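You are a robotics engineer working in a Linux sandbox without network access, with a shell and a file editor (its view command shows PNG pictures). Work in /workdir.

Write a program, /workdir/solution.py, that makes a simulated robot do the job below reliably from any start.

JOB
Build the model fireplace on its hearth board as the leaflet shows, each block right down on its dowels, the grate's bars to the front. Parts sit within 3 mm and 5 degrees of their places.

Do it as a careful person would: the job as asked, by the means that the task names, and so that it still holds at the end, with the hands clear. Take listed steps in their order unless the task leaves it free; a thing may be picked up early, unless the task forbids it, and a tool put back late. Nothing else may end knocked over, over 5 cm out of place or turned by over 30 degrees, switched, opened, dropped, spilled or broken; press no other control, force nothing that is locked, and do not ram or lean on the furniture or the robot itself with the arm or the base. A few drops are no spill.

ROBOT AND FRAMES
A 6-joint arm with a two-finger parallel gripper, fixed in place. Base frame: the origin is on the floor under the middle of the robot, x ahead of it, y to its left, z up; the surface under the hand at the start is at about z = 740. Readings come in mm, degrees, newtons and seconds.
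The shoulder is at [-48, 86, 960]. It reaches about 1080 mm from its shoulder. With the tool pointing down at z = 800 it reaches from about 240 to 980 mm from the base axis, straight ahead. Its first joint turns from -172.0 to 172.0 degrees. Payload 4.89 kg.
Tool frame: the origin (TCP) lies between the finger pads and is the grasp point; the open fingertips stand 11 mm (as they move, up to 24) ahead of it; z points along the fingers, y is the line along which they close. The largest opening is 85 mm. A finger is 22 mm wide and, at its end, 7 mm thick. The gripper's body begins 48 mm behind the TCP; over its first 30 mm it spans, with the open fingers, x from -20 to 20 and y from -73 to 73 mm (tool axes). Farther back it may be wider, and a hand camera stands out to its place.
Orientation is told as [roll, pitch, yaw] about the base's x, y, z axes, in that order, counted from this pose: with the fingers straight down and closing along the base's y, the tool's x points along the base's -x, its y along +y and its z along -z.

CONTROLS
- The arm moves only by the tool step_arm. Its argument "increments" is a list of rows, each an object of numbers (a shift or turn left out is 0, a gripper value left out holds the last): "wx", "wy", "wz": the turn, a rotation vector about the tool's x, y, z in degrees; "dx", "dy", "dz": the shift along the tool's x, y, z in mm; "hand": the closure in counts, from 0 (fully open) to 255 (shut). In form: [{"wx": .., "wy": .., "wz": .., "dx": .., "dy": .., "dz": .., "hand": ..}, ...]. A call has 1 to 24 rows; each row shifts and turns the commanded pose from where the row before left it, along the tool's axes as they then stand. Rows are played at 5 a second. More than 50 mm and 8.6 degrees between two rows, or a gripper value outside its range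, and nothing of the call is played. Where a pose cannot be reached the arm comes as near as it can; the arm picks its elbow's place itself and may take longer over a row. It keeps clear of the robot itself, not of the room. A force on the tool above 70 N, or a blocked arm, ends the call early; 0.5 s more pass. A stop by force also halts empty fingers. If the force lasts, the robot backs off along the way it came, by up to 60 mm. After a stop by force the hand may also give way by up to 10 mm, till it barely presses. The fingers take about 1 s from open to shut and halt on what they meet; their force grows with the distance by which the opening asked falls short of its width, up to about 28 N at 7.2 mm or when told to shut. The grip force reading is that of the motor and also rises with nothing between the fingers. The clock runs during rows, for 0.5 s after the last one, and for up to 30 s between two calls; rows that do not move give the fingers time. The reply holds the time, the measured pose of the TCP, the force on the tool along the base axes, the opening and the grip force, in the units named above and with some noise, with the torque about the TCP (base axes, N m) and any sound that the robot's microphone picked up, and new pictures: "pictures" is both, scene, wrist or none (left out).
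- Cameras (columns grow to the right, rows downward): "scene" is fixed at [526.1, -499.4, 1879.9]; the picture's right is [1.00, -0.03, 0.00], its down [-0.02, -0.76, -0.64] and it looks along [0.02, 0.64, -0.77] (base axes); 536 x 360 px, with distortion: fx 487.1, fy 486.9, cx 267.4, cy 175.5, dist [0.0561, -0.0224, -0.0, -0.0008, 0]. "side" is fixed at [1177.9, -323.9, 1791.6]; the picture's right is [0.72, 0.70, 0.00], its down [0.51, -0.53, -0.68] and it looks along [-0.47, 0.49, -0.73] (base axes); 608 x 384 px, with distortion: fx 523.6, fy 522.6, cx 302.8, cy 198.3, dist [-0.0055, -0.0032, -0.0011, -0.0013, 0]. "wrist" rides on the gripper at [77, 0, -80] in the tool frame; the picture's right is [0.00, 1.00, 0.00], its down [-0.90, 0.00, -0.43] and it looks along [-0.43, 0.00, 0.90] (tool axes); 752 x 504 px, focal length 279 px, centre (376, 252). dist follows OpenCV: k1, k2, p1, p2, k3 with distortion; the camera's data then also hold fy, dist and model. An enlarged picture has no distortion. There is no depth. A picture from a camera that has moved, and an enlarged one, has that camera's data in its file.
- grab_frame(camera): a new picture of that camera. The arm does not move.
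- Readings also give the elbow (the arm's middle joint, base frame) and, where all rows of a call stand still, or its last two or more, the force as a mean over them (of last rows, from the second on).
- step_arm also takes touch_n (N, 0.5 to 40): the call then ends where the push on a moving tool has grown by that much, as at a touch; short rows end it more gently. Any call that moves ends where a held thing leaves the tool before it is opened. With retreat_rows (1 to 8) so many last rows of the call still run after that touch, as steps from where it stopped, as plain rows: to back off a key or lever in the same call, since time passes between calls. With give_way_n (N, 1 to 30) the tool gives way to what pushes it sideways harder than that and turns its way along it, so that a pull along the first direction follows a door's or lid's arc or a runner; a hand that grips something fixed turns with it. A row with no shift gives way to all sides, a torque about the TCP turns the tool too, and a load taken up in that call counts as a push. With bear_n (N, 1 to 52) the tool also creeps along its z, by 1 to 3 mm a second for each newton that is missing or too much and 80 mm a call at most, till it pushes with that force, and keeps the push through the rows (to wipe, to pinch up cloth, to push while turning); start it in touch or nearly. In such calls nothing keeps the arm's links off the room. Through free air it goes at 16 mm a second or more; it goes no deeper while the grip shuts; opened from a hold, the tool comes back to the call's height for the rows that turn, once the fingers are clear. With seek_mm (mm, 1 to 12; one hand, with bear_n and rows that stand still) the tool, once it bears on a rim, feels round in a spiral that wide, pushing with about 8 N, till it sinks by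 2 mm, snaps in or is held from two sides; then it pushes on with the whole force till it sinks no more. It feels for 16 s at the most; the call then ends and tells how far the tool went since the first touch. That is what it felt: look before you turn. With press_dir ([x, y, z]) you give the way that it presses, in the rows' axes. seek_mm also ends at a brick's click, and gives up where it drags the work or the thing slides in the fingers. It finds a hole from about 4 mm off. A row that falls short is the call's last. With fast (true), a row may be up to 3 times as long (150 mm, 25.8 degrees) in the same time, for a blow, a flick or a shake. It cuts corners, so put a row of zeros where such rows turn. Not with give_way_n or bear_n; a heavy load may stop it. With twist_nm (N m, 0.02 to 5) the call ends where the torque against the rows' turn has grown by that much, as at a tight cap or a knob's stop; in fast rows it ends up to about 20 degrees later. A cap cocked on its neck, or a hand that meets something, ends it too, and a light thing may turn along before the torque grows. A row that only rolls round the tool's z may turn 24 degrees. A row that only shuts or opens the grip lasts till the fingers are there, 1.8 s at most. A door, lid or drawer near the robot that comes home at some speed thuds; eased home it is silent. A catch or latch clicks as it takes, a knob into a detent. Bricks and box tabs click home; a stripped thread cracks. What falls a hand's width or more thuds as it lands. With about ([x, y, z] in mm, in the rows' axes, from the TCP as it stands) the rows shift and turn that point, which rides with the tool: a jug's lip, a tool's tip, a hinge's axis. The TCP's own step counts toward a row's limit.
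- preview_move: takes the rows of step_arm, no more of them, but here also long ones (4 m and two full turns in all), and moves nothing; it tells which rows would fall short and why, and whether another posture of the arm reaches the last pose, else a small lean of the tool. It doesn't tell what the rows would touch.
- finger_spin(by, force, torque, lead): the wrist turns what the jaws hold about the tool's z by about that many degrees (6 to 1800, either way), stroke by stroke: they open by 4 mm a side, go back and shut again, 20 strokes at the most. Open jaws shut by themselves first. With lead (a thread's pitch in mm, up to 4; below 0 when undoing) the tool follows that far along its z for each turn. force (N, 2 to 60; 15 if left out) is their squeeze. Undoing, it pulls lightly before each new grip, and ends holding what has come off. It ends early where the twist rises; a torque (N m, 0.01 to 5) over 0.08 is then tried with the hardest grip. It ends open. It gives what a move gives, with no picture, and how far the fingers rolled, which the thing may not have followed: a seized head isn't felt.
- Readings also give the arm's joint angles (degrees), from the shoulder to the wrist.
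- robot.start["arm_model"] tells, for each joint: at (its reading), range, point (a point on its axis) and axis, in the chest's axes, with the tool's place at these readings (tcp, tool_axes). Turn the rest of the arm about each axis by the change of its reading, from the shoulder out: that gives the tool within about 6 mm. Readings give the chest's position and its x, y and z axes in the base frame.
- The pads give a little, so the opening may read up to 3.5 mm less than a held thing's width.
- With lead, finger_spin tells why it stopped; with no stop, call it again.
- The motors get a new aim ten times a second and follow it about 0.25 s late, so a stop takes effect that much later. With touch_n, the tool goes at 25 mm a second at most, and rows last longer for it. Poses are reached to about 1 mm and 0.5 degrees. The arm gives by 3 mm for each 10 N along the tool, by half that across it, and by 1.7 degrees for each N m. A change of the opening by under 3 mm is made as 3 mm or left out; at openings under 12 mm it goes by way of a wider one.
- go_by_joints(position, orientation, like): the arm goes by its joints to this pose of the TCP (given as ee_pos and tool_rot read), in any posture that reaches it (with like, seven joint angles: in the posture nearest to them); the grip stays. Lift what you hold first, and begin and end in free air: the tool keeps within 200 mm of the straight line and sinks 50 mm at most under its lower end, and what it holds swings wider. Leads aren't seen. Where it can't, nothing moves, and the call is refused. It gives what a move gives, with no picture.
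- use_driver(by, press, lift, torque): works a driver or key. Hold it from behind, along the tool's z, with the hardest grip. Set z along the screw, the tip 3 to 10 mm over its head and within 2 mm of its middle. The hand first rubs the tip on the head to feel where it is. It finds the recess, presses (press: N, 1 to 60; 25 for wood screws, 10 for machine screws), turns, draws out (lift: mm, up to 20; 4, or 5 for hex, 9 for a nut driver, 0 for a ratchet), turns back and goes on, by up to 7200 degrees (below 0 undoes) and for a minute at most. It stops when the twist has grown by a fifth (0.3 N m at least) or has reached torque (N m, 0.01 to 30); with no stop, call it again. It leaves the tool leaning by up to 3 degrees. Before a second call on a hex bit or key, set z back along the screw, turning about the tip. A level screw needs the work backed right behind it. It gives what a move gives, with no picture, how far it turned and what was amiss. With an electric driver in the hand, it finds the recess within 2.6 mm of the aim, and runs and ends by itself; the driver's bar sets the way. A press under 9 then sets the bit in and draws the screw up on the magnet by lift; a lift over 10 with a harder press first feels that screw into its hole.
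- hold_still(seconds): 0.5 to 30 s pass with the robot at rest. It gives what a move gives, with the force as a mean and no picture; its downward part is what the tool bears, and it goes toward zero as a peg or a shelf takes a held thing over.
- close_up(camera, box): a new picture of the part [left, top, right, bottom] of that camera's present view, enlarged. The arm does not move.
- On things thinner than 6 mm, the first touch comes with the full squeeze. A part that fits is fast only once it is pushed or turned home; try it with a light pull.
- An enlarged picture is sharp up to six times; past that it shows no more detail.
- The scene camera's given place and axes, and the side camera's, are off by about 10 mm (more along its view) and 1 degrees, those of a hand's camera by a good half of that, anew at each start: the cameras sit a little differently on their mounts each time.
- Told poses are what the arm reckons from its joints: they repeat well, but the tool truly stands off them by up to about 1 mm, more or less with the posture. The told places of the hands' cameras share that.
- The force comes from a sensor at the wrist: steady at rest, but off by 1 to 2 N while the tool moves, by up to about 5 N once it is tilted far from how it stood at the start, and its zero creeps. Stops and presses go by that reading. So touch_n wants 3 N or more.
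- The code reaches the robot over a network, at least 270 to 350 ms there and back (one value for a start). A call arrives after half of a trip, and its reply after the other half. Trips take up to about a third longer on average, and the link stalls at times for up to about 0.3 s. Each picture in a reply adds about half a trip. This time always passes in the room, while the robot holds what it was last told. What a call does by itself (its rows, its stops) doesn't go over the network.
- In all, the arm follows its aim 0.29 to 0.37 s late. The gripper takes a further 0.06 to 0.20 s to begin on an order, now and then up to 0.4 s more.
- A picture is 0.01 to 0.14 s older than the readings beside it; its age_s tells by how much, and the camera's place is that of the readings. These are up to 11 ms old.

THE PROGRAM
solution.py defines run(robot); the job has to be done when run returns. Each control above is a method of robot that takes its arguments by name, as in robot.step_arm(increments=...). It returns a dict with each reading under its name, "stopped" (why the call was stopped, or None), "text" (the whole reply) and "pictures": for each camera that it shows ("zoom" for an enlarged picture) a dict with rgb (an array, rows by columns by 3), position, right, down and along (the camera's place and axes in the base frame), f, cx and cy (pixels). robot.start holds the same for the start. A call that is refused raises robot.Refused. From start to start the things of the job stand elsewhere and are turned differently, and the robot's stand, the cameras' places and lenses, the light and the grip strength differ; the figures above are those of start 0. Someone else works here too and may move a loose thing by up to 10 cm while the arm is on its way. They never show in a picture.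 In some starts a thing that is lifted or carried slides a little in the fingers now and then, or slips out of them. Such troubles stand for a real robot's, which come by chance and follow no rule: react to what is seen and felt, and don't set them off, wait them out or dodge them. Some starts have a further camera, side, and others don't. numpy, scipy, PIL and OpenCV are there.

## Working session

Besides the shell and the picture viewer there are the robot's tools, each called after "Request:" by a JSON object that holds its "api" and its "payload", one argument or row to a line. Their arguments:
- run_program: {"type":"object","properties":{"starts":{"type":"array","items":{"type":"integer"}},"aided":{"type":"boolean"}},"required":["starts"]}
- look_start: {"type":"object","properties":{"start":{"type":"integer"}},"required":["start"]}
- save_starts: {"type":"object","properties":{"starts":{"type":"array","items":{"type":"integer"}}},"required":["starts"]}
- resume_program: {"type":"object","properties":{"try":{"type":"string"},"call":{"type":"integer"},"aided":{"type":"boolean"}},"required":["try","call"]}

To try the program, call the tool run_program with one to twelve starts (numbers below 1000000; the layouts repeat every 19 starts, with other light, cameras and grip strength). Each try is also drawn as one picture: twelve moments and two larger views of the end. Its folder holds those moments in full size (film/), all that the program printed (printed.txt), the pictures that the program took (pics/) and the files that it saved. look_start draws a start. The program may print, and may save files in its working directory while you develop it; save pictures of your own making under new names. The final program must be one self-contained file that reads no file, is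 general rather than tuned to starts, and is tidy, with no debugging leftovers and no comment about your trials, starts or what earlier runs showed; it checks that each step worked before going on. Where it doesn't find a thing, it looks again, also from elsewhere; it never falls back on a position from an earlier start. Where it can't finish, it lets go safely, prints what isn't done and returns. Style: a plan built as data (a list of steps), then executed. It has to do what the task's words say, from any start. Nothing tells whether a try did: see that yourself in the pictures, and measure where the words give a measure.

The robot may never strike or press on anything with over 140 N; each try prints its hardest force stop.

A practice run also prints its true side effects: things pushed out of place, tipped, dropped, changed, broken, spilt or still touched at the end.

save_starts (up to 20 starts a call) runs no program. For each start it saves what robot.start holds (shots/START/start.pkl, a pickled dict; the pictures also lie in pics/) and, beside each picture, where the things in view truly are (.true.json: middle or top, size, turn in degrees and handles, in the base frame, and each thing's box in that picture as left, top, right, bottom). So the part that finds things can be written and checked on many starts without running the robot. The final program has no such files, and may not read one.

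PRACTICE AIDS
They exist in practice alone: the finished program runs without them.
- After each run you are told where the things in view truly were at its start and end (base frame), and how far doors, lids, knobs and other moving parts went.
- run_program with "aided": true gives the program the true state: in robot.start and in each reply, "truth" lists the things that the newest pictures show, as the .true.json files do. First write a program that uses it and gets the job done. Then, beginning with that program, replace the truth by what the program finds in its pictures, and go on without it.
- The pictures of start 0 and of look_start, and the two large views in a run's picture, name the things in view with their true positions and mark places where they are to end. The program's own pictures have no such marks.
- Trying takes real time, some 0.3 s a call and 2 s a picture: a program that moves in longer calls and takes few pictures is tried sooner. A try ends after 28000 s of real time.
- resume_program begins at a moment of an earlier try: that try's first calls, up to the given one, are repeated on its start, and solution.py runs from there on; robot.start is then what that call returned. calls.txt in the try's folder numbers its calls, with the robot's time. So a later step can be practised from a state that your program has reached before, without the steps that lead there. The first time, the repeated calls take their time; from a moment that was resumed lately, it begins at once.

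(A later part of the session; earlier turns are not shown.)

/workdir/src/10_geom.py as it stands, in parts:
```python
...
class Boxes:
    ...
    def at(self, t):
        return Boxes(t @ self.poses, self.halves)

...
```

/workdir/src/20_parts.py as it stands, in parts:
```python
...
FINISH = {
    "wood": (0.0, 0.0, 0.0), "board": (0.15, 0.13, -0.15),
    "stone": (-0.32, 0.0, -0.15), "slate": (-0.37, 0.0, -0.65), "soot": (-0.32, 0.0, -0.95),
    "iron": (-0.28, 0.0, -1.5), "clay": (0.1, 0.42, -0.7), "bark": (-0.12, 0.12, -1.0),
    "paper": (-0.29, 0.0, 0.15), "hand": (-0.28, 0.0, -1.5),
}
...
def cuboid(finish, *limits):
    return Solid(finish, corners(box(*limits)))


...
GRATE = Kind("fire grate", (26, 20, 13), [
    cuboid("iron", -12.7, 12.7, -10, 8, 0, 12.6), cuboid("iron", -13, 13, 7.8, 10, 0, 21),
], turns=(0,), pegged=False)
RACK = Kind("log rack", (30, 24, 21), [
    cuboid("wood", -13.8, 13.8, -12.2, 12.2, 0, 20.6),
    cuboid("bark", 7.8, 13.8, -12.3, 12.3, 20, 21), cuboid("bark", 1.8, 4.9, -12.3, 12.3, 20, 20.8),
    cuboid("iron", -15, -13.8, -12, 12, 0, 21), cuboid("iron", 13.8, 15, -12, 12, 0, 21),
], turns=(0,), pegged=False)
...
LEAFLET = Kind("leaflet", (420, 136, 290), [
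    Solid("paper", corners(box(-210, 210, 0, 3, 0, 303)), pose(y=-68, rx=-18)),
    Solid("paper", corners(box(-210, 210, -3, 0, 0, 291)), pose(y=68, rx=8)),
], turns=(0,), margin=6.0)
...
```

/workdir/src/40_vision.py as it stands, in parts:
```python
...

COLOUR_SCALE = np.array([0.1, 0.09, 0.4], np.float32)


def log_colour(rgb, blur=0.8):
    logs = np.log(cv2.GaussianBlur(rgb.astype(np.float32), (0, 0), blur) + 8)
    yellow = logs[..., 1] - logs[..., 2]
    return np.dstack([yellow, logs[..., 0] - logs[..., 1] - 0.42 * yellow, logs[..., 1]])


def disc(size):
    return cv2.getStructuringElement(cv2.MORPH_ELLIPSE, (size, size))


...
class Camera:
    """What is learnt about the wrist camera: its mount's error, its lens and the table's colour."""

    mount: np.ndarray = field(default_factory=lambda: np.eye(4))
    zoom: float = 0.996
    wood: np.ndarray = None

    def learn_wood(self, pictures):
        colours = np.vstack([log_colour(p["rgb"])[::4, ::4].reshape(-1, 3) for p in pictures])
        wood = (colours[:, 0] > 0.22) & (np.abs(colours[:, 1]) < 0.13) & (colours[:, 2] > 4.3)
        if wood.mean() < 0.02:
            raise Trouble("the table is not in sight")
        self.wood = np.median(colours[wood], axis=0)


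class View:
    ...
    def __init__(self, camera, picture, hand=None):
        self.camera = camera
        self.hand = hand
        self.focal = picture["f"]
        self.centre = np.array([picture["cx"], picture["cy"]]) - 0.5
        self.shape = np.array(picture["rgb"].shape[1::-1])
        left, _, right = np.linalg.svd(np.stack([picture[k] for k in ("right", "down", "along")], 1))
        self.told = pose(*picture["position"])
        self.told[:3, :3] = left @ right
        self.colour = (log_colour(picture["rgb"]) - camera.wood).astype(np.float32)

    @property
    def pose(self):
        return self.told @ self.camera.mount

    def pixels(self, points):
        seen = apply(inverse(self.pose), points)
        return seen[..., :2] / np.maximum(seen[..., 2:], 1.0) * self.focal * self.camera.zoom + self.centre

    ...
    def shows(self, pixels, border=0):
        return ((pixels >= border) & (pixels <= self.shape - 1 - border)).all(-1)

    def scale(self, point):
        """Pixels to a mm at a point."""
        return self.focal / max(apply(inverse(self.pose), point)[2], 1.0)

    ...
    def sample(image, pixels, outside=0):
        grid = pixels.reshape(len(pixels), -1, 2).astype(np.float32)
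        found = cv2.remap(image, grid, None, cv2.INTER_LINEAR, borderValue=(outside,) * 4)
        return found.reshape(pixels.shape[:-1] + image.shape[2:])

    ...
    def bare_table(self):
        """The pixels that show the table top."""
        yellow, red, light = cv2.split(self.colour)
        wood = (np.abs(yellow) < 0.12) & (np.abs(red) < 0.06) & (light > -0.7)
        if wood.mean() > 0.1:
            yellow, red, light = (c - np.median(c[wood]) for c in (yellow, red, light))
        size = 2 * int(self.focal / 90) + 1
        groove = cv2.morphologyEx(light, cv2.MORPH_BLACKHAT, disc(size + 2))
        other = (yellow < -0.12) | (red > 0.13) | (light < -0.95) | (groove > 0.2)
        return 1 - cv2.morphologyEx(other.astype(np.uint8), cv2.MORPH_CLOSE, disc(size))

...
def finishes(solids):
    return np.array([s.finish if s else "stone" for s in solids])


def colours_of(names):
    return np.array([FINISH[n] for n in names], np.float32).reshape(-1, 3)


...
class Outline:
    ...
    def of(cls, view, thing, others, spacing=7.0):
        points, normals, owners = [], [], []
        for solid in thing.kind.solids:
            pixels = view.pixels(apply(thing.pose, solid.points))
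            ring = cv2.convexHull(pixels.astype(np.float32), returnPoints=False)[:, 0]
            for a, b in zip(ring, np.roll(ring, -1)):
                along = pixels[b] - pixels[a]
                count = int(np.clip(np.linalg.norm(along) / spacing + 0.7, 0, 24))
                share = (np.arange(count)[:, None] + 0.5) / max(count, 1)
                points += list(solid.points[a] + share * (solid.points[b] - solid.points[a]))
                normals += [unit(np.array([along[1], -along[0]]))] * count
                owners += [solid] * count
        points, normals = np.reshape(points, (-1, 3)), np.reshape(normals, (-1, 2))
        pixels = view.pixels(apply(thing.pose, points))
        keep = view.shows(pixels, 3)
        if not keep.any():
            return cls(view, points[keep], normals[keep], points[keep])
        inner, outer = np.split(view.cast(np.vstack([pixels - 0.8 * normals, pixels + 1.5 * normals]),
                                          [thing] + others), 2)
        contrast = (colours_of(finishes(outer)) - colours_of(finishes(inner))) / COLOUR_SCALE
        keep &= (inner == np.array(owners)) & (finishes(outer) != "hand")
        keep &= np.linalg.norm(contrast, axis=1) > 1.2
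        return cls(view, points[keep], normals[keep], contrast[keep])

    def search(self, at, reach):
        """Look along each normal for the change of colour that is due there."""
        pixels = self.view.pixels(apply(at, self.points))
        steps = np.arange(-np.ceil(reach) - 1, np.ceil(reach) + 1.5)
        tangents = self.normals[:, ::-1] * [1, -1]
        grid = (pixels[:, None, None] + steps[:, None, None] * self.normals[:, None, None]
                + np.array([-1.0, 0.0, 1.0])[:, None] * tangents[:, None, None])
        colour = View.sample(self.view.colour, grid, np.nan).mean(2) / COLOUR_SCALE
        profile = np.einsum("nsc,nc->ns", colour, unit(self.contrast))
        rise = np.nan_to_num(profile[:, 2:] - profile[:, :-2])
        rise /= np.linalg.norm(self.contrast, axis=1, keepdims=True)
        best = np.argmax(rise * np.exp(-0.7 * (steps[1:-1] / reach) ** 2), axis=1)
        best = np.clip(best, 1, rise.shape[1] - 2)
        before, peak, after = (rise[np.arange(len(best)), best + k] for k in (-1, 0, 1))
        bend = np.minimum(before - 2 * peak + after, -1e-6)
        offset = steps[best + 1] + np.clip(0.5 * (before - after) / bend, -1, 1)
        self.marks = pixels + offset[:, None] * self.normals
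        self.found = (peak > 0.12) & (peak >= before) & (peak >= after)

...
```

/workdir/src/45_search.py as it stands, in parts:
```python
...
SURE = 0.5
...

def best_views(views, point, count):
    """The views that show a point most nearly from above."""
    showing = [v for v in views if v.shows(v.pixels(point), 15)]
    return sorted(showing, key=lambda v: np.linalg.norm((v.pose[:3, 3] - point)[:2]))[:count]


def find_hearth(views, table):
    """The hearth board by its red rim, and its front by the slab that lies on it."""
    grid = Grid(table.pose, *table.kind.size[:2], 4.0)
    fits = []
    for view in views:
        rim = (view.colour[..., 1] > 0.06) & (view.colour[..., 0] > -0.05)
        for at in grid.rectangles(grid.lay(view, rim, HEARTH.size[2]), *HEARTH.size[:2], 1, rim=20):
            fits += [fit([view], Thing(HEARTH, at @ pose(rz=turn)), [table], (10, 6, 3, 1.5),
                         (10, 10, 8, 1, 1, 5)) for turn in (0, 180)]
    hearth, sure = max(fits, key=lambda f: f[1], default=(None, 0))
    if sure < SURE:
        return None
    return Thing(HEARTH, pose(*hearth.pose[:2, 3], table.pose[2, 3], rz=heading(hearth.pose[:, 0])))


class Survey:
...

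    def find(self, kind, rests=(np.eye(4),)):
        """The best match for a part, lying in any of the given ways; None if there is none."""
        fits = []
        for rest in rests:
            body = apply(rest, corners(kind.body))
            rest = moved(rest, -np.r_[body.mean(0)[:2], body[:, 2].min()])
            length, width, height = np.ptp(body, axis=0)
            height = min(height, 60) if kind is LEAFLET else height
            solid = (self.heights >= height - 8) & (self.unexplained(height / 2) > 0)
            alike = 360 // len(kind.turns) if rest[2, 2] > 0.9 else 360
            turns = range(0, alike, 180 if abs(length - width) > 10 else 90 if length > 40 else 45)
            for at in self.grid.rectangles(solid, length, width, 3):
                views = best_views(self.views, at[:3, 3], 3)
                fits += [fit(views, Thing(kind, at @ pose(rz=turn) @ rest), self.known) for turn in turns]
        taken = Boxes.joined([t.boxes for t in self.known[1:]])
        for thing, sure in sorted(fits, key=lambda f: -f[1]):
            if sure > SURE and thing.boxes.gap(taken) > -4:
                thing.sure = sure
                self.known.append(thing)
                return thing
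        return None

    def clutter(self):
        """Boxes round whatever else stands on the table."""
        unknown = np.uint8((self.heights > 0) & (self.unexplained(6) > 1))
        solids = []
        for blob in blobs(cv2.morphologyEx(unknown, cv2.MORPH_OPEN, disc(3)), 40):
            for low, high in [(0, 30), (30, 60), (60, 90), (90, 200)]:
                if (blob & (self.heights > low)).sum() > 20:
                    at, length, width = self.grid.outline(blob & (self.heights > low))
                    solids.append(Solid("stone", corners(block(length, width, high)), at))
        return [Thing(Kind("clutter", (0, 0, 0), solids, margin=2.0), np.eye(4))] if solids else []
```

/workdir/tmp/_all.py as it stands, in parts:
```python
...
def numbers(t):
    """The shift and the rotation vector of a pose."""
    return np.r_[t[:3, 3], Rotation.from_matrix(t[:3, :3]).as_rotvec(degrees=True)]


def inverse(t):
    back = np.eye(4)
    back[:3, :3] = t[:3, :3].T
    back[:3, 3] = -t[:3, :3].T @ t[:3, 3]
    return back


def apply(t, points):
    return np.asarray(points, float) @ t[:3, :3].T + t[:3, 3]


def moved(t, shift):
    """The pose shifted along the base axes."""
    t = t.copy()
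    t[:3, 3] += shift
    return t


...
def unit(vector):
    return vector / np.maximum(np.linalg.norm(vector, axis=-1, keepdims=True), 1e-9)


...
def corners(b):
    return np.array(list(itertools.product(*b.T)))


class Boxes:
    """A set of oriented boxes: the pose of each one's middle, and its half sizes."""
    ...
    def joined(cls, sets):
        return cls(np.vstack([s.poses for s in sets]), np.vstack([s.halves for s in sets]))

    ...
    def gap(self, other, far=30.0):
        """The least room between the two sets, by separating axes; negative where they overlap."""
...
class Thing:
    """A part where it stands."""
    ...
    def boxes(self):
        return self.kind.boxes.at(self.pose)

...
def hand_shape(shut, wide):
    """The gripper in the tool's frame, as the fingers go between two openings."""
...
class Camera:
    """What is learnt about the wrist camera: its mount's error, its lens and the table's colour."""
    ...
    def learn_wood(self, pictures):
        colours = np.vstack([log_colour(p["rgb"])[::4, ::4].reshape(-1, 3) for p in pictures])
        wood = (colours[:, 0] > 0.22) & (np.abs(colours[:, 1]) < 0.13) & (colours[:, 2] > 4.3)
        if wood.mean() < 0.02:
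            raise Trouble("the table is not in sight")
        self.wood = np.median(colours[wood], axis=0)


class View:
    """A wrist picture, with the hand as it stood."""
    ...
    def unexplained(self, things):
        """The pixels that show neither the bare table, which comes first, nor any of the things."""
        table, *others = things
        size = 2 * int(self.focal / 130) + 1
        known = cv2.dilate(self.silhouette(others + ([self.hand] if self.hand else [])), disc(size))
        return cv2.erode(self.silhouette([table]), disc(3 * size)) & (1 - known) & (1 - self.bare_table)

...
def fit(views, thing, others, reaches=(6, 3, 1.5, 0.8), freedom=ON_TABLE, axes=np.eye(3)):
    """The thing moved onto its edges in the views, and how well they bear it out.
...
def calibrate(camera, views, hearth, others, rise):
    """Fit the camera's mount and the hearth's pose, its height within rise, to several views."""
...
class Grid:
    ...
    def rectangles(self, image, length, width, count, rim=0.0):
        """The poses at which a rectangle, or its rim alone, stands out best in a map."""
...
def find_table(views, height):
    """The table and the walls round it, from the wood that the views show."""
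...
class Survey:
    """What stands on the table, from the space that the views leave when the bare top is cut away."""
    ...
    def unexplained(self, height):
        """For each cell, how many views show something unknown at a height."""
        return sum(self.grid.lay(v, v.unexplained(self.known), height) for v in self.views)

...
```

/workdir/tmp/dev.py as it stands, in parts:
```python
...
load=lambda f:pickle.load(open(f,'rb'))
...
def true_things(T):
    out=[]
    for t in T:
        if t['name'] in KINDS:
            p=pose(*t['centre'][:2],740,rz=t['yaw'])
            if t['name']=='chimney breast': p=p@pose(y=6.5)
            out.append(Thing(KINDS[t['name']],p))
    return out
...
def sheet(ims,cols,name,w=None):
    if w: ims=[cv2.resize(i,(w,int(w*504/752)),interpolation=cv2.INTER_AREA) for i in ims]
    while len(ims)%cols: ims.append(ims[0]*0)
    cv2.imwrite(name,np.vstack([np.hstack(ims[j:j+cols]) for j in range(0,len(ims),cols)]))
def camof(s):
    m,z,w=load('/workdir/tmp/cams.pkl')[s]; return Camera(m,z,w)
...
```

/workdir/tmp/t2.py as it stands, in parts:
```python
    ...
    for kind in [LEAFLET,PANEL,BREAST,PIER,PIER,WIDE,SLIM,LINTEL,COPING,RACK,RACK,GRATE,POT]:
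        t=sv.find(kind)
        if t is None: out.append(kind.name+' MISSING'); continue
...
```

View /workdir/tmp/a.png

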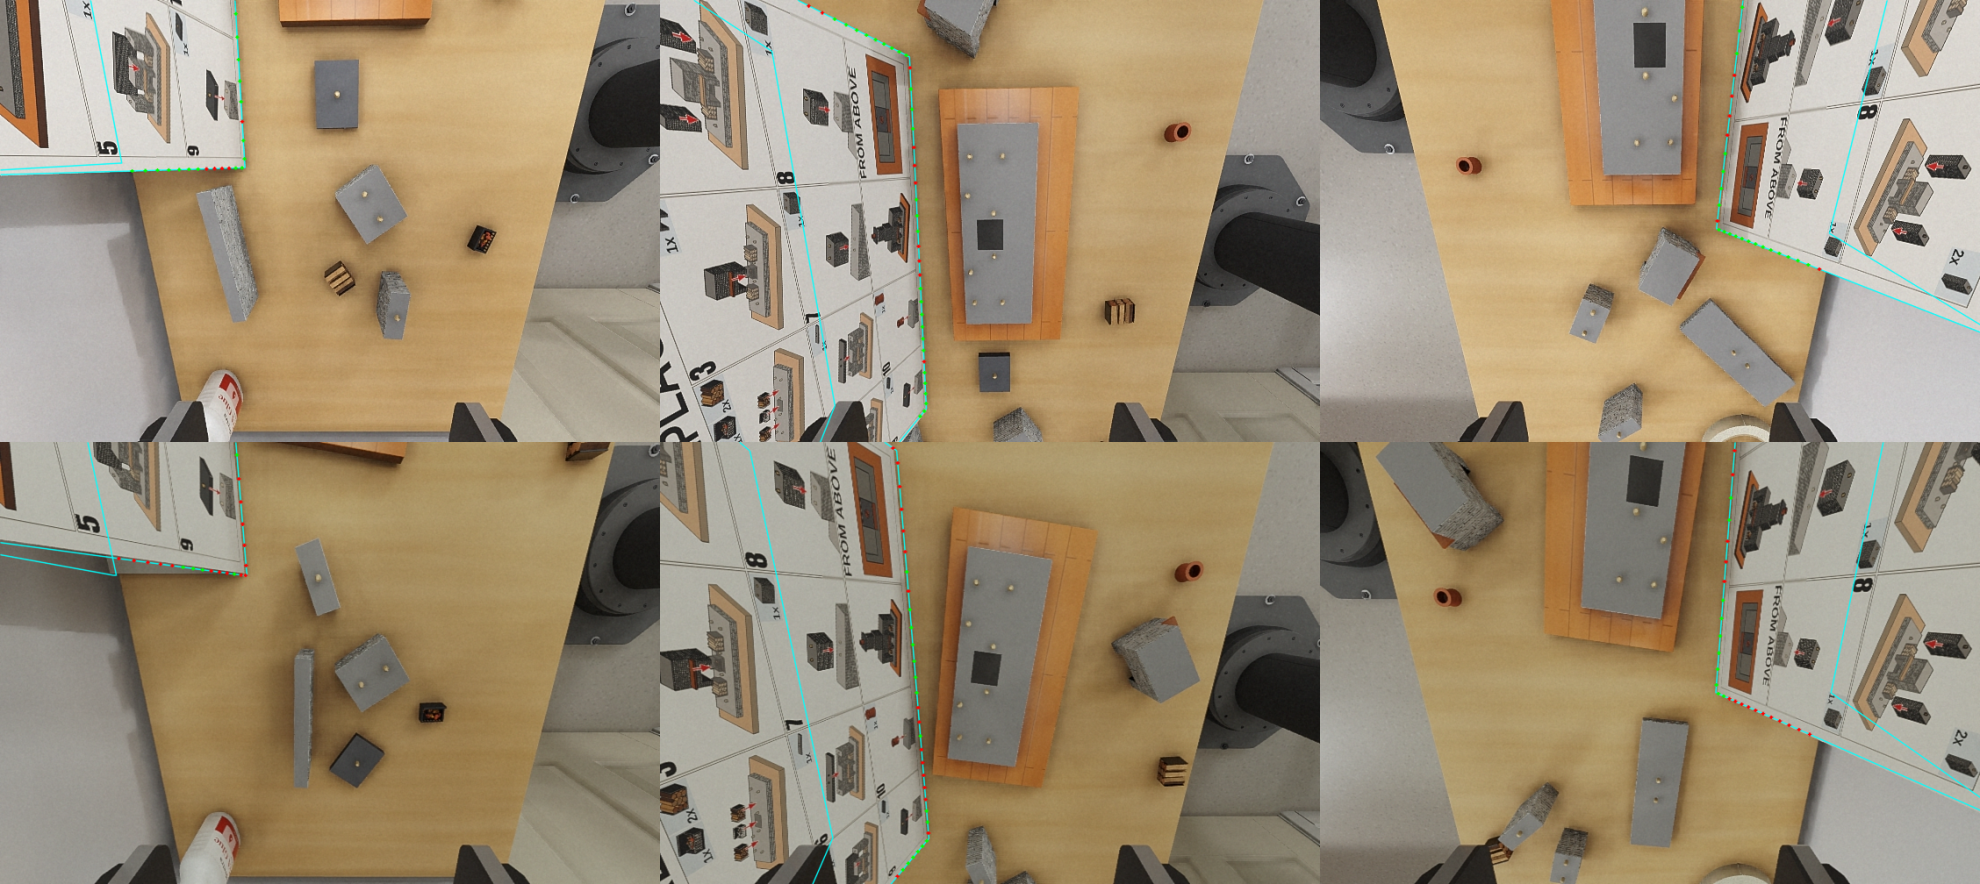

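View /workdir/tmp/b.png

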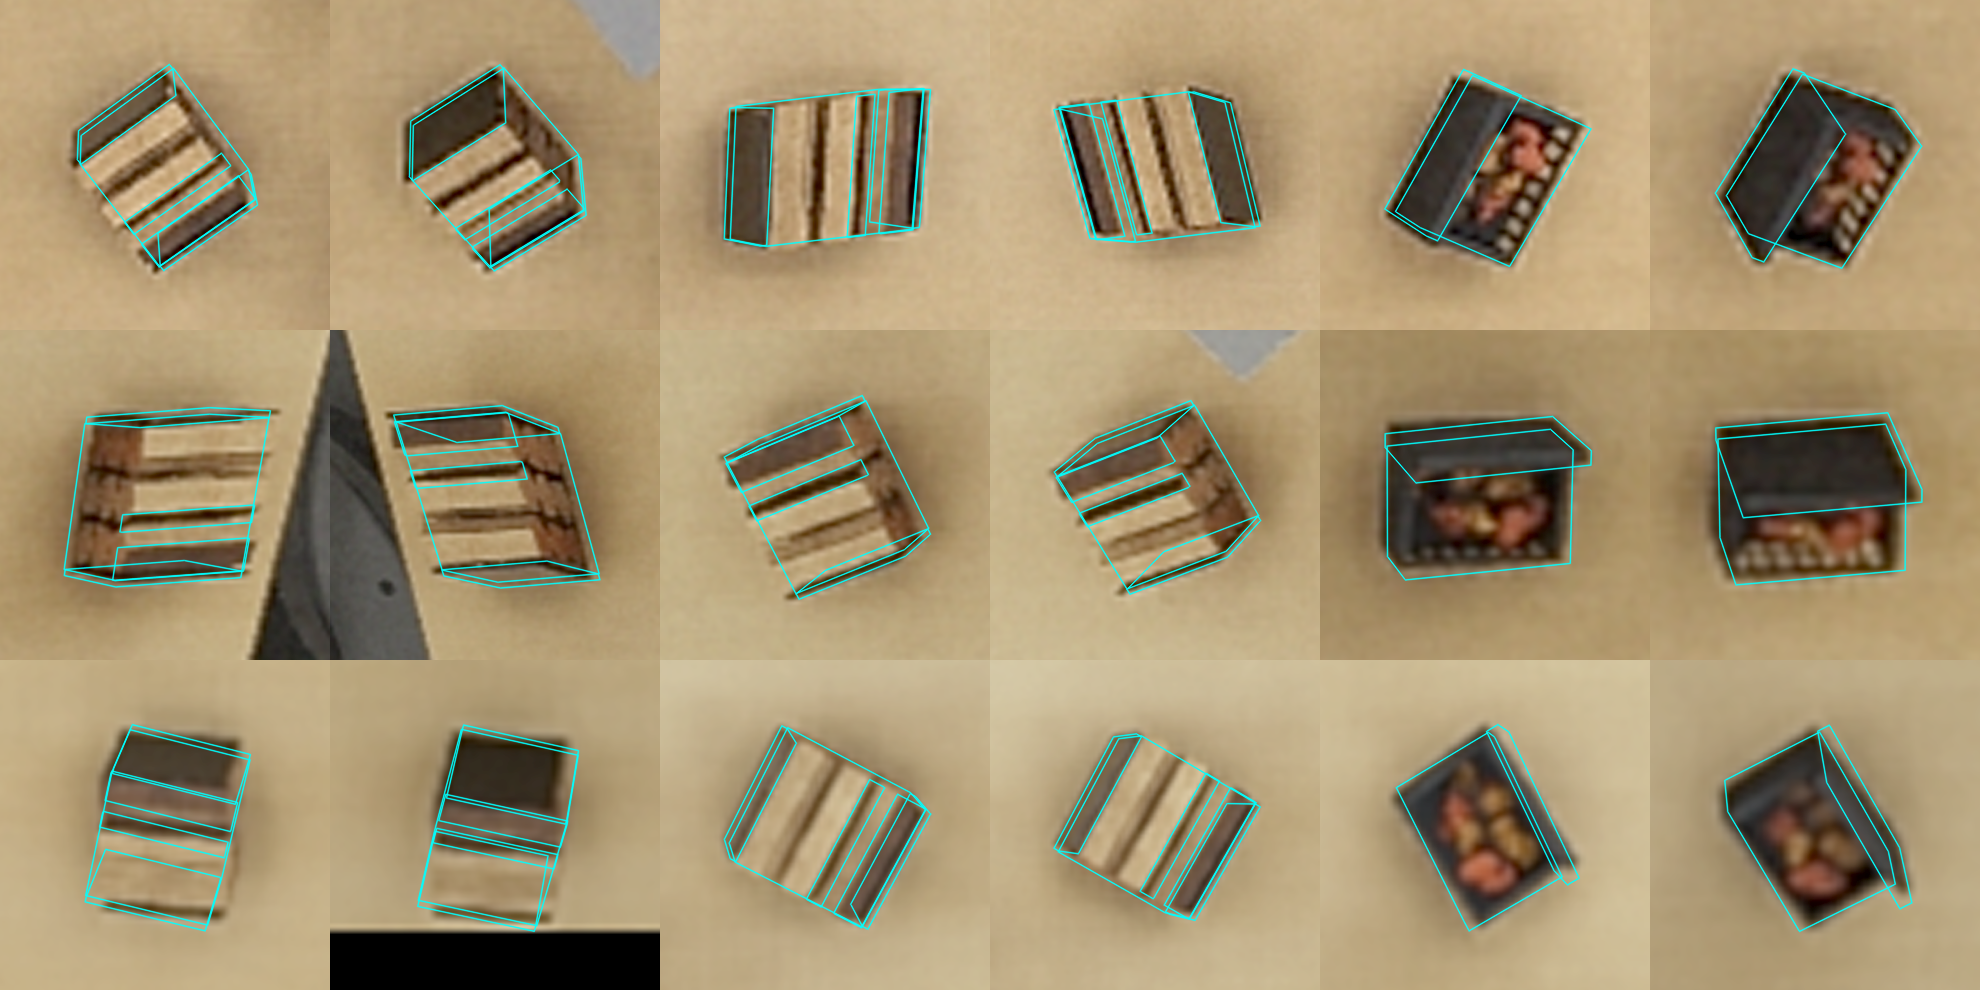

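```bash
cd /workdir && python3 - <<'E'
s=open('/workdir/src/40_vision.py').read()
s=s.replace('''COLOUR_SCALE = np.array([0.1, 0.09, 0.4], np.float32)


''','')
s=s.replace('''def disc(size):''','''def shades(colour):
    """Colours in units that mix in a straight line across a blurred edge."""
    yellow, red, light = np.moveaxis(np.asarray(colour, np.float32), -1, 0)
    r, g, b = np.exp(light + red + 0.42 * yellow), np.exp(light), np.exp(light - yellow)
    return np.stack([(g - b) / 0.1, (r - g - 0.42 * (g - b)) / 0.08, g / 0.25], -1)


def disc(size):''')
s=s.replace('''        self.colour = (log_colour(picture["rgb"]) - camera.wood).astype(np.float32)
''','''        self.colour = (log_colour(picture["rgb"]) - camera.wood).astype(np.float32)
        self.shades = shades(self.colour)
''')
s=s.replace('''def colours_of(names):
    return np.array([FINISH[n] for n in names], np.float32).reshape(-1, 3)
''','''def shades_of(solids):
    return shades([FINISH[name] for name in finishes(solids)])
''')
s=s.replace('(colours_of(finishes(outer)) - colours_of(finishes(inner))) / COLOUR_SCALE','shades_of(outer) - shades_of(inner)')
s=s.replace('View.sample(self.view.colour, grid, np.nan).mean(2) / COLOUR_SCALE','View.sample(self.view.shades, grid, np.nan).mean(2)')
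s=s.replace('size = 2 * int(self.focal / 90) + 1','size = 2 * int(self.focal / 65) + 1').replace('disc(size + 2))','disc(size))')
s=s.replace('zoom: float = 0.996','zoom: float = 0.997')
open('/workdir/src/40_vision.py','w').write(s)
s=open('/workdir/src/20_parts.py').read()
s=s.replace('''    cuboid("wood", -13.8, 13.8, -12.2, 12.2, 0, 20.6),
    cuboid("bark", 7.8, 13.8, -12.3, 12.3, 20, 21), cuboid("bark", 1.8, 4.9, -12.3, 12.3, 20, 20.8),
''','''    cuboid("log", -13.8, 13.8, -12.2, 12.2, 0, 19), cuboid("wood", -13.8, 7.8, -12.3, 12.3, 19, 20.5),
    cuboid("bark", 7.8, 13.8, -12.3, 12.3, 19, 21), cuboid("bark", 1.8, 4.9, -12.4, 12.4, 19, 20.6),
''')
s=s.replace('"bark": (-0.12, 0.12, -1.0)','"bark": (-0.12, 0.12, -1.0),\n    "log": (0.05, 0.15, -0.8)')
s=s.replace('cuboid("iron", -13, 13, 7.8, 10, 0, 21)','cuboid("iron", -13, 13, 7.8, 10, 0, 20.7)')
open('/workdir/src/20_parts.py','w').write(s)
s=open('/workdir/src/45_search.py').read()
s=s.replace('(self.heights >= height - 8)','(self.heights >= max(height - 12, height / 2))')
s=s.replace('height = min(height, 60) if kind is LEAFLET else height','height = height if height < 200 else 20')
s=s.replace('best_views(self.views, at[:3, 3], 3)','best_views(self.views, at[:3, 3], 3 if length < 200 else 8)')
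open('/workdir/src/45_search.py','w').write(s)
E
python3 tmp/t3.py | grep -v '^ *\[' ; python3 tmp/t2.py 0 1 3 6 7 9 11 17 | grep -v '^\['
```

```text
0 [  0.65  -2.26 -11.48   0.28  -0.    -0.28] 0.9983 [-0.4  -0.1  -0.02  0.    0.   -0.15] 0.82
1 [-0.06 -4.04 -2.33 -0.36 -0.15 -0.23] 0.9984 [-0.86  0.97  0.24  0.    0.    0.21] 0.73
3 [ 1.67 -2.11 -4.59 -0.45  0.06  0.34] 0.9985 [-0.51 -0.48  0.01  0.    0.    0.3 ] 0.78
6 [ 3.6  -4.71  9.81 -0.26 -0.02  0.37] 0.9981 [-0.3   0.24 -0.28  0.    0.   -0.29] 0.77
9 [-2.54  4.8   0.15 -0.12  0.84  0.12] 0.9979 [-0.27  0.01  0.04  0.    0.   -0.21] 0.83
11 [ 0.41 -1.98 -0.04  0.04  0.01  0.45] 0.9982 [-0.13  0.32  0.05  0.    0.    0.05] 0.81
17 [ 4.81  1.23  4.59  0.75 -0.01  0.04] 0.9989 [0.11 0.82 0.13 0.   0.   0.19] 0.73
== 0 table [575.43 398.13 -46.32] [1202.77  467.71    0.  ] hearth [ 2.46  8.81 -0.47] 1.1
cal 0.89 [-0.69 -2.    1.6  -0.22  0.09  0.01] [-0.35 -0.09 -0.    0.    0.   -0.12]
leaflet MISSING | panel 0.88 0.5 0 | breast 0.76 0.3 0 | pier 0.85 1.0 1 | pier 0.80 1.1 0 | block 0.88 1.2 0 | block 0.82 0.4 0 | lintel 0.79 0.7 0 | coping 0.92 0.3 0 | rack 0.86 2.0 0 | rack 0.85 1.5 1 | grate 0.92 1.4 0 | pot 0.97 1.2 0 10.3
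== 1 table [644. 200. -45.] [1197.6   473.52    0.  ] hearth [-2.36  2.11  0.04] 1.1
cal 0.82 [-0.1  -3.04  1.94 -0.32  0.06 -0.06] [-1.    1.22  0.    0.    0.    0.27]
leaflet MISSING | panel 0.80 2.1 0 | breast 0.70 0.4 -0 | pier 0.72 0.6 1 | pier 0.66 1.4 -1 | block 0.70 1.2 0 | block 0.75 0.9 -0 | lintel 0.79 1.5 -0 | coping 0.74 1.6 -0 | rack 0.79 0.5 -0 | rack 0.68 1.2 -1 | grate 0.91 1.3 0 | pot 0.94 0.6 0 10.0
== 3 table [738.74 355.7  -46.33] [1201.88  479.97    0.  ] hearth [-3.15 -6.    0.62] 1.0
cal 0.86 [-0.32 -2.61  1.44 -0.3   0.04 -0.01] [-0.5  -0.64 -0.    0.    0.    0.37]
leaflet 0.79 0.0 0 | panel 0.94 1.1 0 | breast 0.70 0.6 1 | pier 0.93 0.8 0 | pier 0.72 0.5 -0 | block 0.71 0.2 -0 | block 0.83 1.0 -0 | lintel 0.87 0.4 -0 | coping 0.85 0.1 -0 | log rack MISSING | log rack MISSING | grate 0.72 0.3 -0 | pot 0.91 0.1 0 9.2
== 6 table [511. 331. -45.] [1225.88  487.66    0.  ] hearth [ 2.69 -3.56  0.1 ] 1.1
cal 0.83 [-0.11 -1.3   1.11 -0.17  0.01  0.01] [-0.24  0.36  0.    0.    0.   -0.3 ]
leaflet MISSING | panel 0.96 0.2 0 | breast 0.72 0.5 -0 | pier 0.70 0.5 -0 | pier 0.70 0.3 0 | block 0.76 0.8 1 | block 0.66 0.2 0 | lintel 0.80 0.5 -0 | coping 0.91 0.6 -0 | rack 0.81 1.5 -0 | rack 0.77 0.6 -0 | grate 0.84 0.5 -0 | pot 0.87 0.5 0 9.6
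== 7 table [743.   359.53 -46.89] [1210.87  481.15    0.  ] hearth [ 4.21  2.96 -0.59] 1.1
leaflet MISSING | panel 0.90 0.3 -0 | breast 0.78 0.3 -0 | pier 0.89 0.4 -0 | pier 0.84 0.6 0 | block 0.90 0.2 0 | block 0.83 0.2 1 | lintel 0.64 0.5 0 | coping 0.98 0.4 -0 | rack 0.82 0.7 0 | rack 0.79 0.6 -0 | grate 0.90 0.2 1 | chimney pot MISSING 10.2
== 9 table [574.98 385.35 -46.32] [1204.07  471.77    0.  ] hearth [ 3.02 -5.56 -0.33] 1.1
cal 0.85 [ 0.25 -2.35  1.36 -0.28 -0.03 -0.03] [-0.14  0.09  0.    0.    0.   -0.19]
leaflet 0.70 2.9 -1 | panel 0.81 0.8 0 | breast 0.70 0.6 0 | pier 0.87 0.8 -0 | pier 0.82 0.8 -0 | block 0.89 0.4 -1 | block 0.69 0.2 1 | lintel 0.80 0.7 0 | coping 0.87 1.0 0 | rack 0.74 1.0 -1 | rack 0.73 0.7 0 | grate 0.94 0.4 0 | pot 1.00 0.8 0 9.5
== 11 table [684.66 226.75 -44.82] [1212.34  482.99    0.  ] hearth [-1.28 -1.29  0.43] 1.0
cal 0.89 [ 0.34 -3.05  1.31 -0.35 -0.01 -0.06] [-0.07  0.26 -0.    0.    0.    0.06]
leaflet 0.55 0.0 0 | panel 0.84 0.7 0 | breast 0.56 1.4 -1 | pier 0.77 1.6 0 | pier 0.77 1.1 -1 | block 0.74 1.0 -0 | block 0.84 0.8 0 | lintel 0.74 0.8 -0 | coping 0.87 1.1 0 | rack 0.76 1.3 0 | rack 0.74 0.8 -1 | grate 0.96 0.8 -0 | pot 0.87 0.6 0 9.5
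== 17 table [620.61 438.45 -45.25] [1222.76  501.02    0.  ] hearth [5.13 5.   0.35] 1.1
cal 0.82 [ 0.2  -2.15  2.51 -0.2  -0.   -0.02] [0.14 1.22 0.   0.   0.   0.23]
leaflet MISSING | panel 0.74 1.4 0 | breast 0.78 0.6 0 | pier 0.72 0.8 0 | pier 0.70 1.2 0 | block 0.77 0.6 0 | block 0.78 0.6 -0 | lintel 0.81 0.9 0 | coping 0.61 1.2 1 | rack 0.78 0.9 -1 | log rack MISSING | grate 0.88 0.9 1 | pot 0.92 1.2 0 10.6
```

```bash
cd /workdir && cat > tmp/s7.py <<'E'
exec(open('tmp/dev.py').read())
ims=[]
for s in (0,17,3,7):
    d=f'runs/007_start{s}/'; cam=camof(s) if s!=7 else Camera(wood=camof(3).wood)
    mk=lambda n:(lambda p:View(cam,p,Thing(hand_shape(85,85),p['at'])))(load(d+n+'.pkl'))
    if s==7: cam.learn_wood([load(d+f'fan{j}.pkl') for j in range(3)])
    F=[mk(f'fan{j}') for j in range(3)]; S=[mk(f'sur{j}') for j in range(7)]; T=true_things(load(d+'truth.pkl'))
    table,walls=find_table(S,740); h,q=calibrate(cam,F+S,T[0],[table],1e-3) if s==7 else (T[0],0)
    sv=Survey(F+S,[table,walls,h]); solid=(sv.heights>=10)&(sv.unexplained(10)>0)
    im=np.dstack([solid*255,(sv.heights>=10)*255,np.minimum(sv.unexplained(10)*60,255)]).astype('u1'); ims.append(cv2.resize(im[::-1],(1000,400)))
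    for at in sv.grid.rectangles(solid,420,136,3):
        r=fit(best_views(sv.views,at[:3,3],8),Thing(LEAFLET,at),sv.known); print(s,numbers(inverse(table.pose)@at),numbers(inverse(table.pose)@r[0].pose),r[1],r[0].boxes.gap(walls.boxes))
sheet(ims,2,'tmp/a.png')
E
python3 tmp/s7.py
```

```text
0 [-22.21 156.65   0.     0.     0.     0.  ] [-22.06 170.14   0.     0.     0.    -1.66] 0.40585774058577406 -3.8076507610524297
0 [-96.21 160.65   0.     0.     0.   178.  ] [-97.93 159.67   0.     0.     0.   177.72] 0.06312292358803986 4.374342605582605
0 [ 51.79 164.65   0.     0.     0.   178.  ] [ 48.84 171.09   0.     0.     0.   178.52] 0.37142857142857144 -3.9386673586710508
17 [ -0.21 168.65   0.     0.     0.     0.  ] [  1.49 175.37   0.     0.     0.    -0.08] 0.5139442231075697 -3.287317410208136
17 [-74.21 166.65   0.     0.     0.   178.  ] [-72.59 173.33   0.     0.     0.   177.75] 0.10606060606060606 -8.741851356380794
17 [ 73.79 164.65   0.     0.     0.   178.  ] [ 71.54 166.4    0.     0.     0.   176.95] 0.0625 -4.888958042060067
3 [  3.79 139.24   0.     0.     0.   174.  ] [  6.2  141.89   0.     0.     0.   174.38] 0.6284403669724771 11.627007130138601
3 [-70.21 151.24   0.     0.     0.     0.  ] [-77.77 150.64   0.     0.     0.    -5.11] 0.38341968911917096 4.701833520766073
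3 [ 77.79 133.24   0.     0.     0.   174.  ] [ 79.24 134.66   0.     0.     0.   174.4 ] 0.5217391304347826 18.939016139631
7 [ -1.19 159.54   0.     0.     0.     0.  ] [  2.29 175.89   0.     0.     0.     1.1 ] 0.16972477064220184 -6.388937669408434
7 [ 72.81 165.54   0.     0.     0.     2.  ] [ 73.78 170.61   0.     0.     0.     4.69] 0.08173076923076923 -13.943581357216761
7 [-75.19 161.54   0.     0.     0.     2.  ] [-72.9  159.1    0.     0.     0.     4.07] 0.06179775280898876 -0.3769194375398203
```

View /workdir/tmp/a.png

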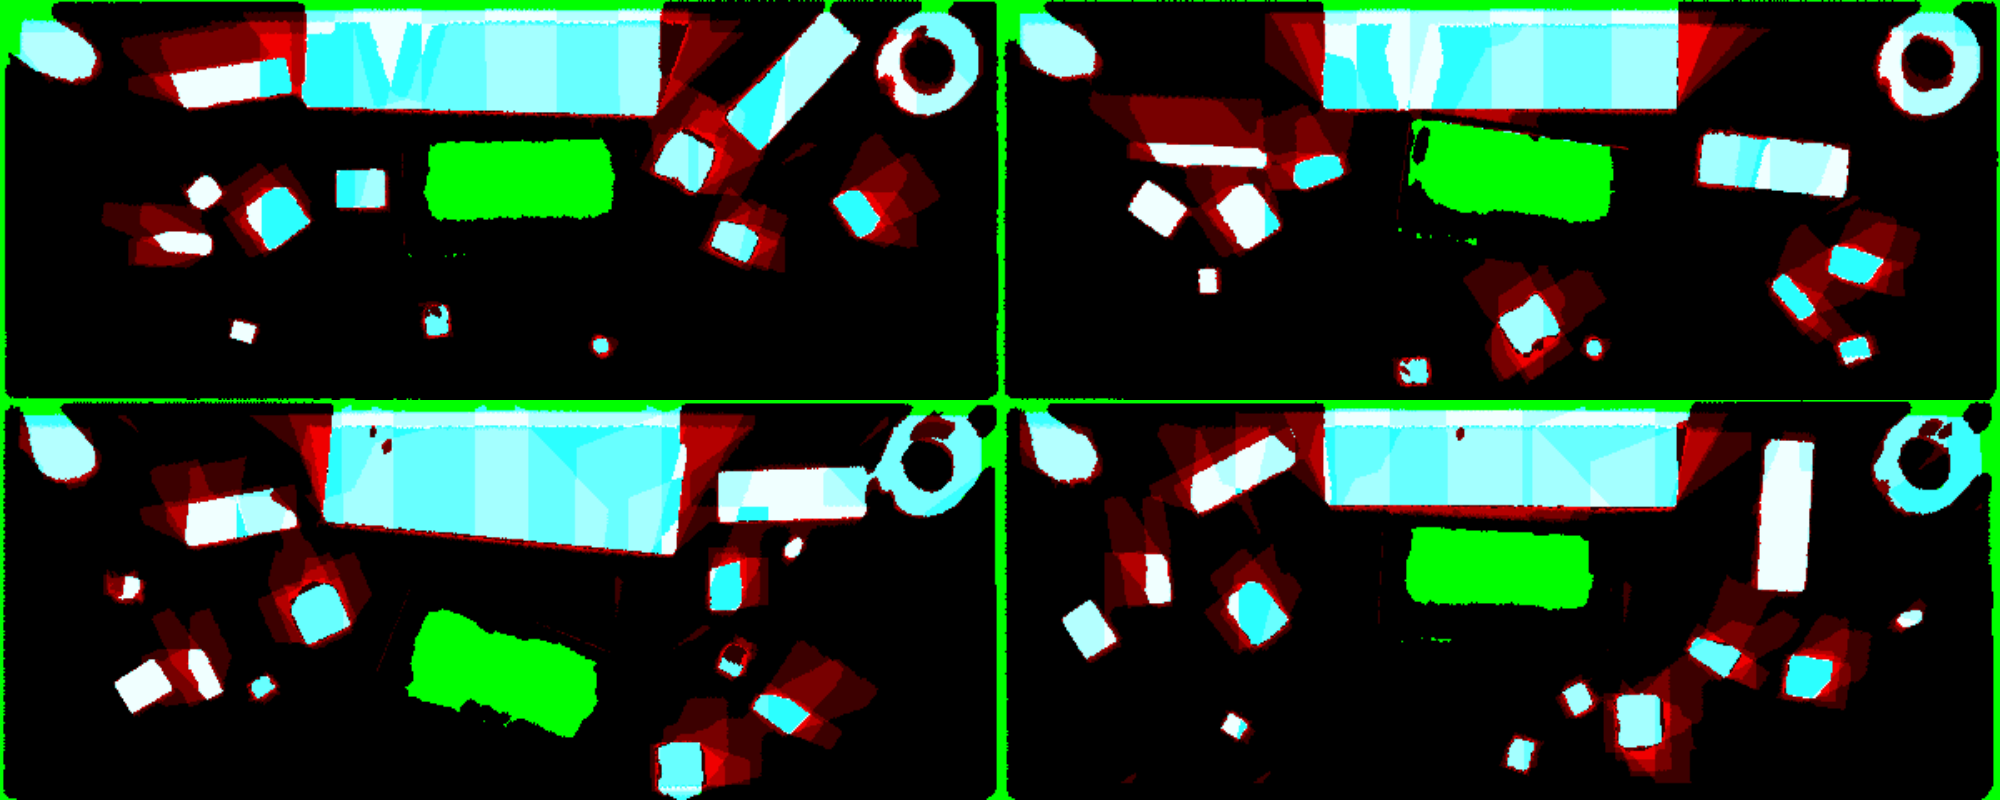

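```bash
cd /workdir && python3 - <<'E'
s=open('/workdir/src/45_search.py').read()
a=s.index('def best_views'); b=s.index('def find_hearth')
s=s[:a]+'''def best_views(views, point, count):
    """The views that show a point largest and most nearly from above."""
    showing = [v for v in views if v.shows(v.pixels(point), 15)]
    return sorted(showing, key=lambda v: -v.scale(point) * unit(v.pose[:3, 3] - point)[2] ** 4)[:count]


'''+s[b:]
a=s.index('    def find(self, kind'); b=s.index('    def clutter')
s=s[:a]+'''    def standing(self, height):
        return (self.heights >= max(height - 12, height / 3)) & (self.unexplained(height / 2) > 0)

    def match(self, kind, guesses, count=3):
        """The guess that the pictures bear out best, fitted to them; None if they bear out none."""
        fits = [fit(best_views(self.views, at[:3, 3], count), Thing(kind, at), self.known) for at in guesses]
        taken = Boxes.joined([t.boxes for t in self.known[2:]])
        for thing, sure in sorted(fits, key=lambda f: -f[1]):
            if sure > SURE and thing.boxes.gap(taken) > -4:
                thing.sure = sure
                self.known.append(thing)
                return thing
        return None

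    def find(self, kind, rests=(np.eye(4),)):
        """A part that lies in any of the given ways."""
        guesses = []
        for rest in rests:
            body = apply(rest, corners(kind.body))
            rest = moved(rest, -np.r_[body.mean(0)[:2], body[:, 2].min()])
            length, width, height = np.ptp(body, axis=0)
            alike = 360 // len(kind.turns) if rest[2, 2] > 0.9 else 360
            turns = range(0, alike, 180 if abs(length - width) > 10 else 90 if length > 40 else 45)
            guesses += [at @ pose(rz=turn) @ rest for turn in turns
                        for at in self.grid.rectangles(self.standing(height), length, width, 3)]
        return self.match(kind, guesses)

    def find_leaflet(self):
        """The leaflet by the front of its foot, as the table behind it can't be seen."""
        length, depth, _ = LEAFLET.size
        hidden = (self.heights > 0) & (self.table.pose[2, 3] > 0)
        strips = self.grid.rectangles(hidden, length, depth / 2, 3)
        return self.match(LEAFLET, [at @ pose(rz=turn) @ pose(y=depth / 4)
                                    for at in strips for turn in (0, 180)], 8)

'''+s[b:]
s=s.replace('''            guesses += [at @ pose(rz=turn) @ rest for turn in turns
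                        for at in self.grid.rectangles(self.standing(height), length, width, 3)]''','''            guesses += [at @ pose(rz=turn) @ rest
                        for at in self.grid.rectangles(self.standing(height), length, width, 3)
                        for turn in turns]''')
s=s.replace('''        hidden = (self.heights > 0) & (self.table.pose[2, 3] > 0)
        strips = self.grid.rectangles(hidden, length, depth / 2, 3)''','''        strips = self.grid.rectangles(self.heights > 0, length, depth / 2, 3)''')
open('/workdir/src/45_search.py','w').write(s)
s=open('/workdir/src/40_vision.py').read()
s=s.replace('(groove > 0.2)','(groove > 0.14)').replace('zoom: float = 0.997','zoom: float = 0.9985')
open('/workdir/src/40_vision.py','w').write(s)
s=open('/workdir/tmp/t2.py').read()
s=s.replace("t=sv.find(kind)","t=sv.find(kind) if kind is not LEAFLET else sv.find_leaflet()")
open('/workdir/tmp/t2.py','w').write(s)
E
python3 tmp/t2.py 0 1 3 6 7 9 11 17 | grep  '^leaf'
```

```text
leaflet 0.56 1.1 1 | panel 0.86 0.5 0 | breast 0.76 0.3 0 | pier 0.85 1.0 1 | pier 0.80 1.1 0 | block 0.88 1.2 0 | block 0.82 0.4 0 | lintel 0.79 0.7 0 | coping 0.96 0.2 0 | rack 0.85 1.5 1 | rack 0.83 1.9 -0 | grate 0.92 1.4 0 | pot 0.97 1.2 0 10.5
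leaflet 0.55 0.0 0 | wall panel MISSING | breast 0.70 0.4 -0 | pier 0.63 1.5 -1 | pier 0.60 0.7 1 | block 0.71 1.2 0 | block 0.76 0.9 -0 | lintel 0.79 1.5 -0 | coping 0.80 1.7 -0 | rack 0.77 0.5 -0 | rack 0.73 1.4 0 | grate 0.93 1.3 0 | pot 0.89 0.6 0 10.5
leaflet 0.77 0.0 0 | panel 0.94 1.1 0 | breast 0.70 0.6 1 | pier 0.93 0.8 0 | pier 0.70 0.5 -0 | block 0.72 0.2 -0 | block 0.83 1.0 -0 | lintel 0.86 0.5 -0 | coping 0.82 0.1 -0 | rack 0.82 1.0 1 | rack 0.70 0.6 1 | grate 0.78 0.4 1 | pot 0.91 0.1 0 10.6
leaflet 0.62 0.0 0 | panel 0.96 0.2 0 | breast 0.77 0.6 -0 | pier 0.76 0.3 0 | pier 0.69 0.6 -0 | block 0.76 0.8 1 | block 0.66 0.2 0 | lintel 0.79 0.5 -0 | coping 0.90 0.6 -0 | rack 0.83 1.5 -0 | rack 0.73 0.6 -0 | grate 0.86 0.4 0 | pot 0.87 0.5 0 9.0
leaflet 0.63 0.0 0 | panel 0.90 0.3 -0 | breast 0.76 0.6 -0 | pier 0.89 0.4 -0 | pier 0.83 0.5 0 | block 0.88 0.2 0 | block 0.83 0.2 1 | lintel 0.66 0.4 0 | coping 0.98 0.4 -0 | rack 0.82 0.7 0 | rack 0.82 0.7 0 | grate 0.95 0.1 -0 | chimney pot MISSING 9.3
leaflet 0.71 2.9 -1 | panel 0.81 0.8 0 | breast 0.70 0.6 0 | pier 0.87 0.8 -0 | pier 0.82 0.8 -0 | block 0.89 0.4 -1 | block 0.67 0.1 1 | lintel 0.80 0.7 0 | coping 0.92 0.9 0 | rack 0.76 0.7 -1 | rack 0.73 0.7 0 | grate 0.94 0.4 0 | pot 1.00 0.8 0 8.5
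leaflet 0.62 0.0 0 | panel 0.85 0.7 0 | breast 0.63 1.9 -1 | pier 0.77 1.6 0 | pier 0.77 1.1 -1 | block 0.68 1.0 -0 | block 0.84 0.8 0 | lintel 0.75 0.8 -0 | coping 0.71 1.1 0 | rack 0.76 1.3 0 | rack 0.74 0.8 -1 | grate 0.92 0.9 -0 | pot 0.87 0.6 0 9.0
leaflet 0.51 3.1 -0 | panel 0.73 1.4 0 | breast 0.72 0.3 -0 | pier 0.72 0.8 0 | pier 0.70 1.2 0 | block 0.77 0.6 0 | block 0.78 0.6 -0 | lintel 0.81 0.9 0 | coping 0.61 1.2 1 | rack 0.79 1.5 0 | rack 0.77 0.9 -1 | grate 0.88 0.9 1 | pot 0.92 1.2 0 10.6
```

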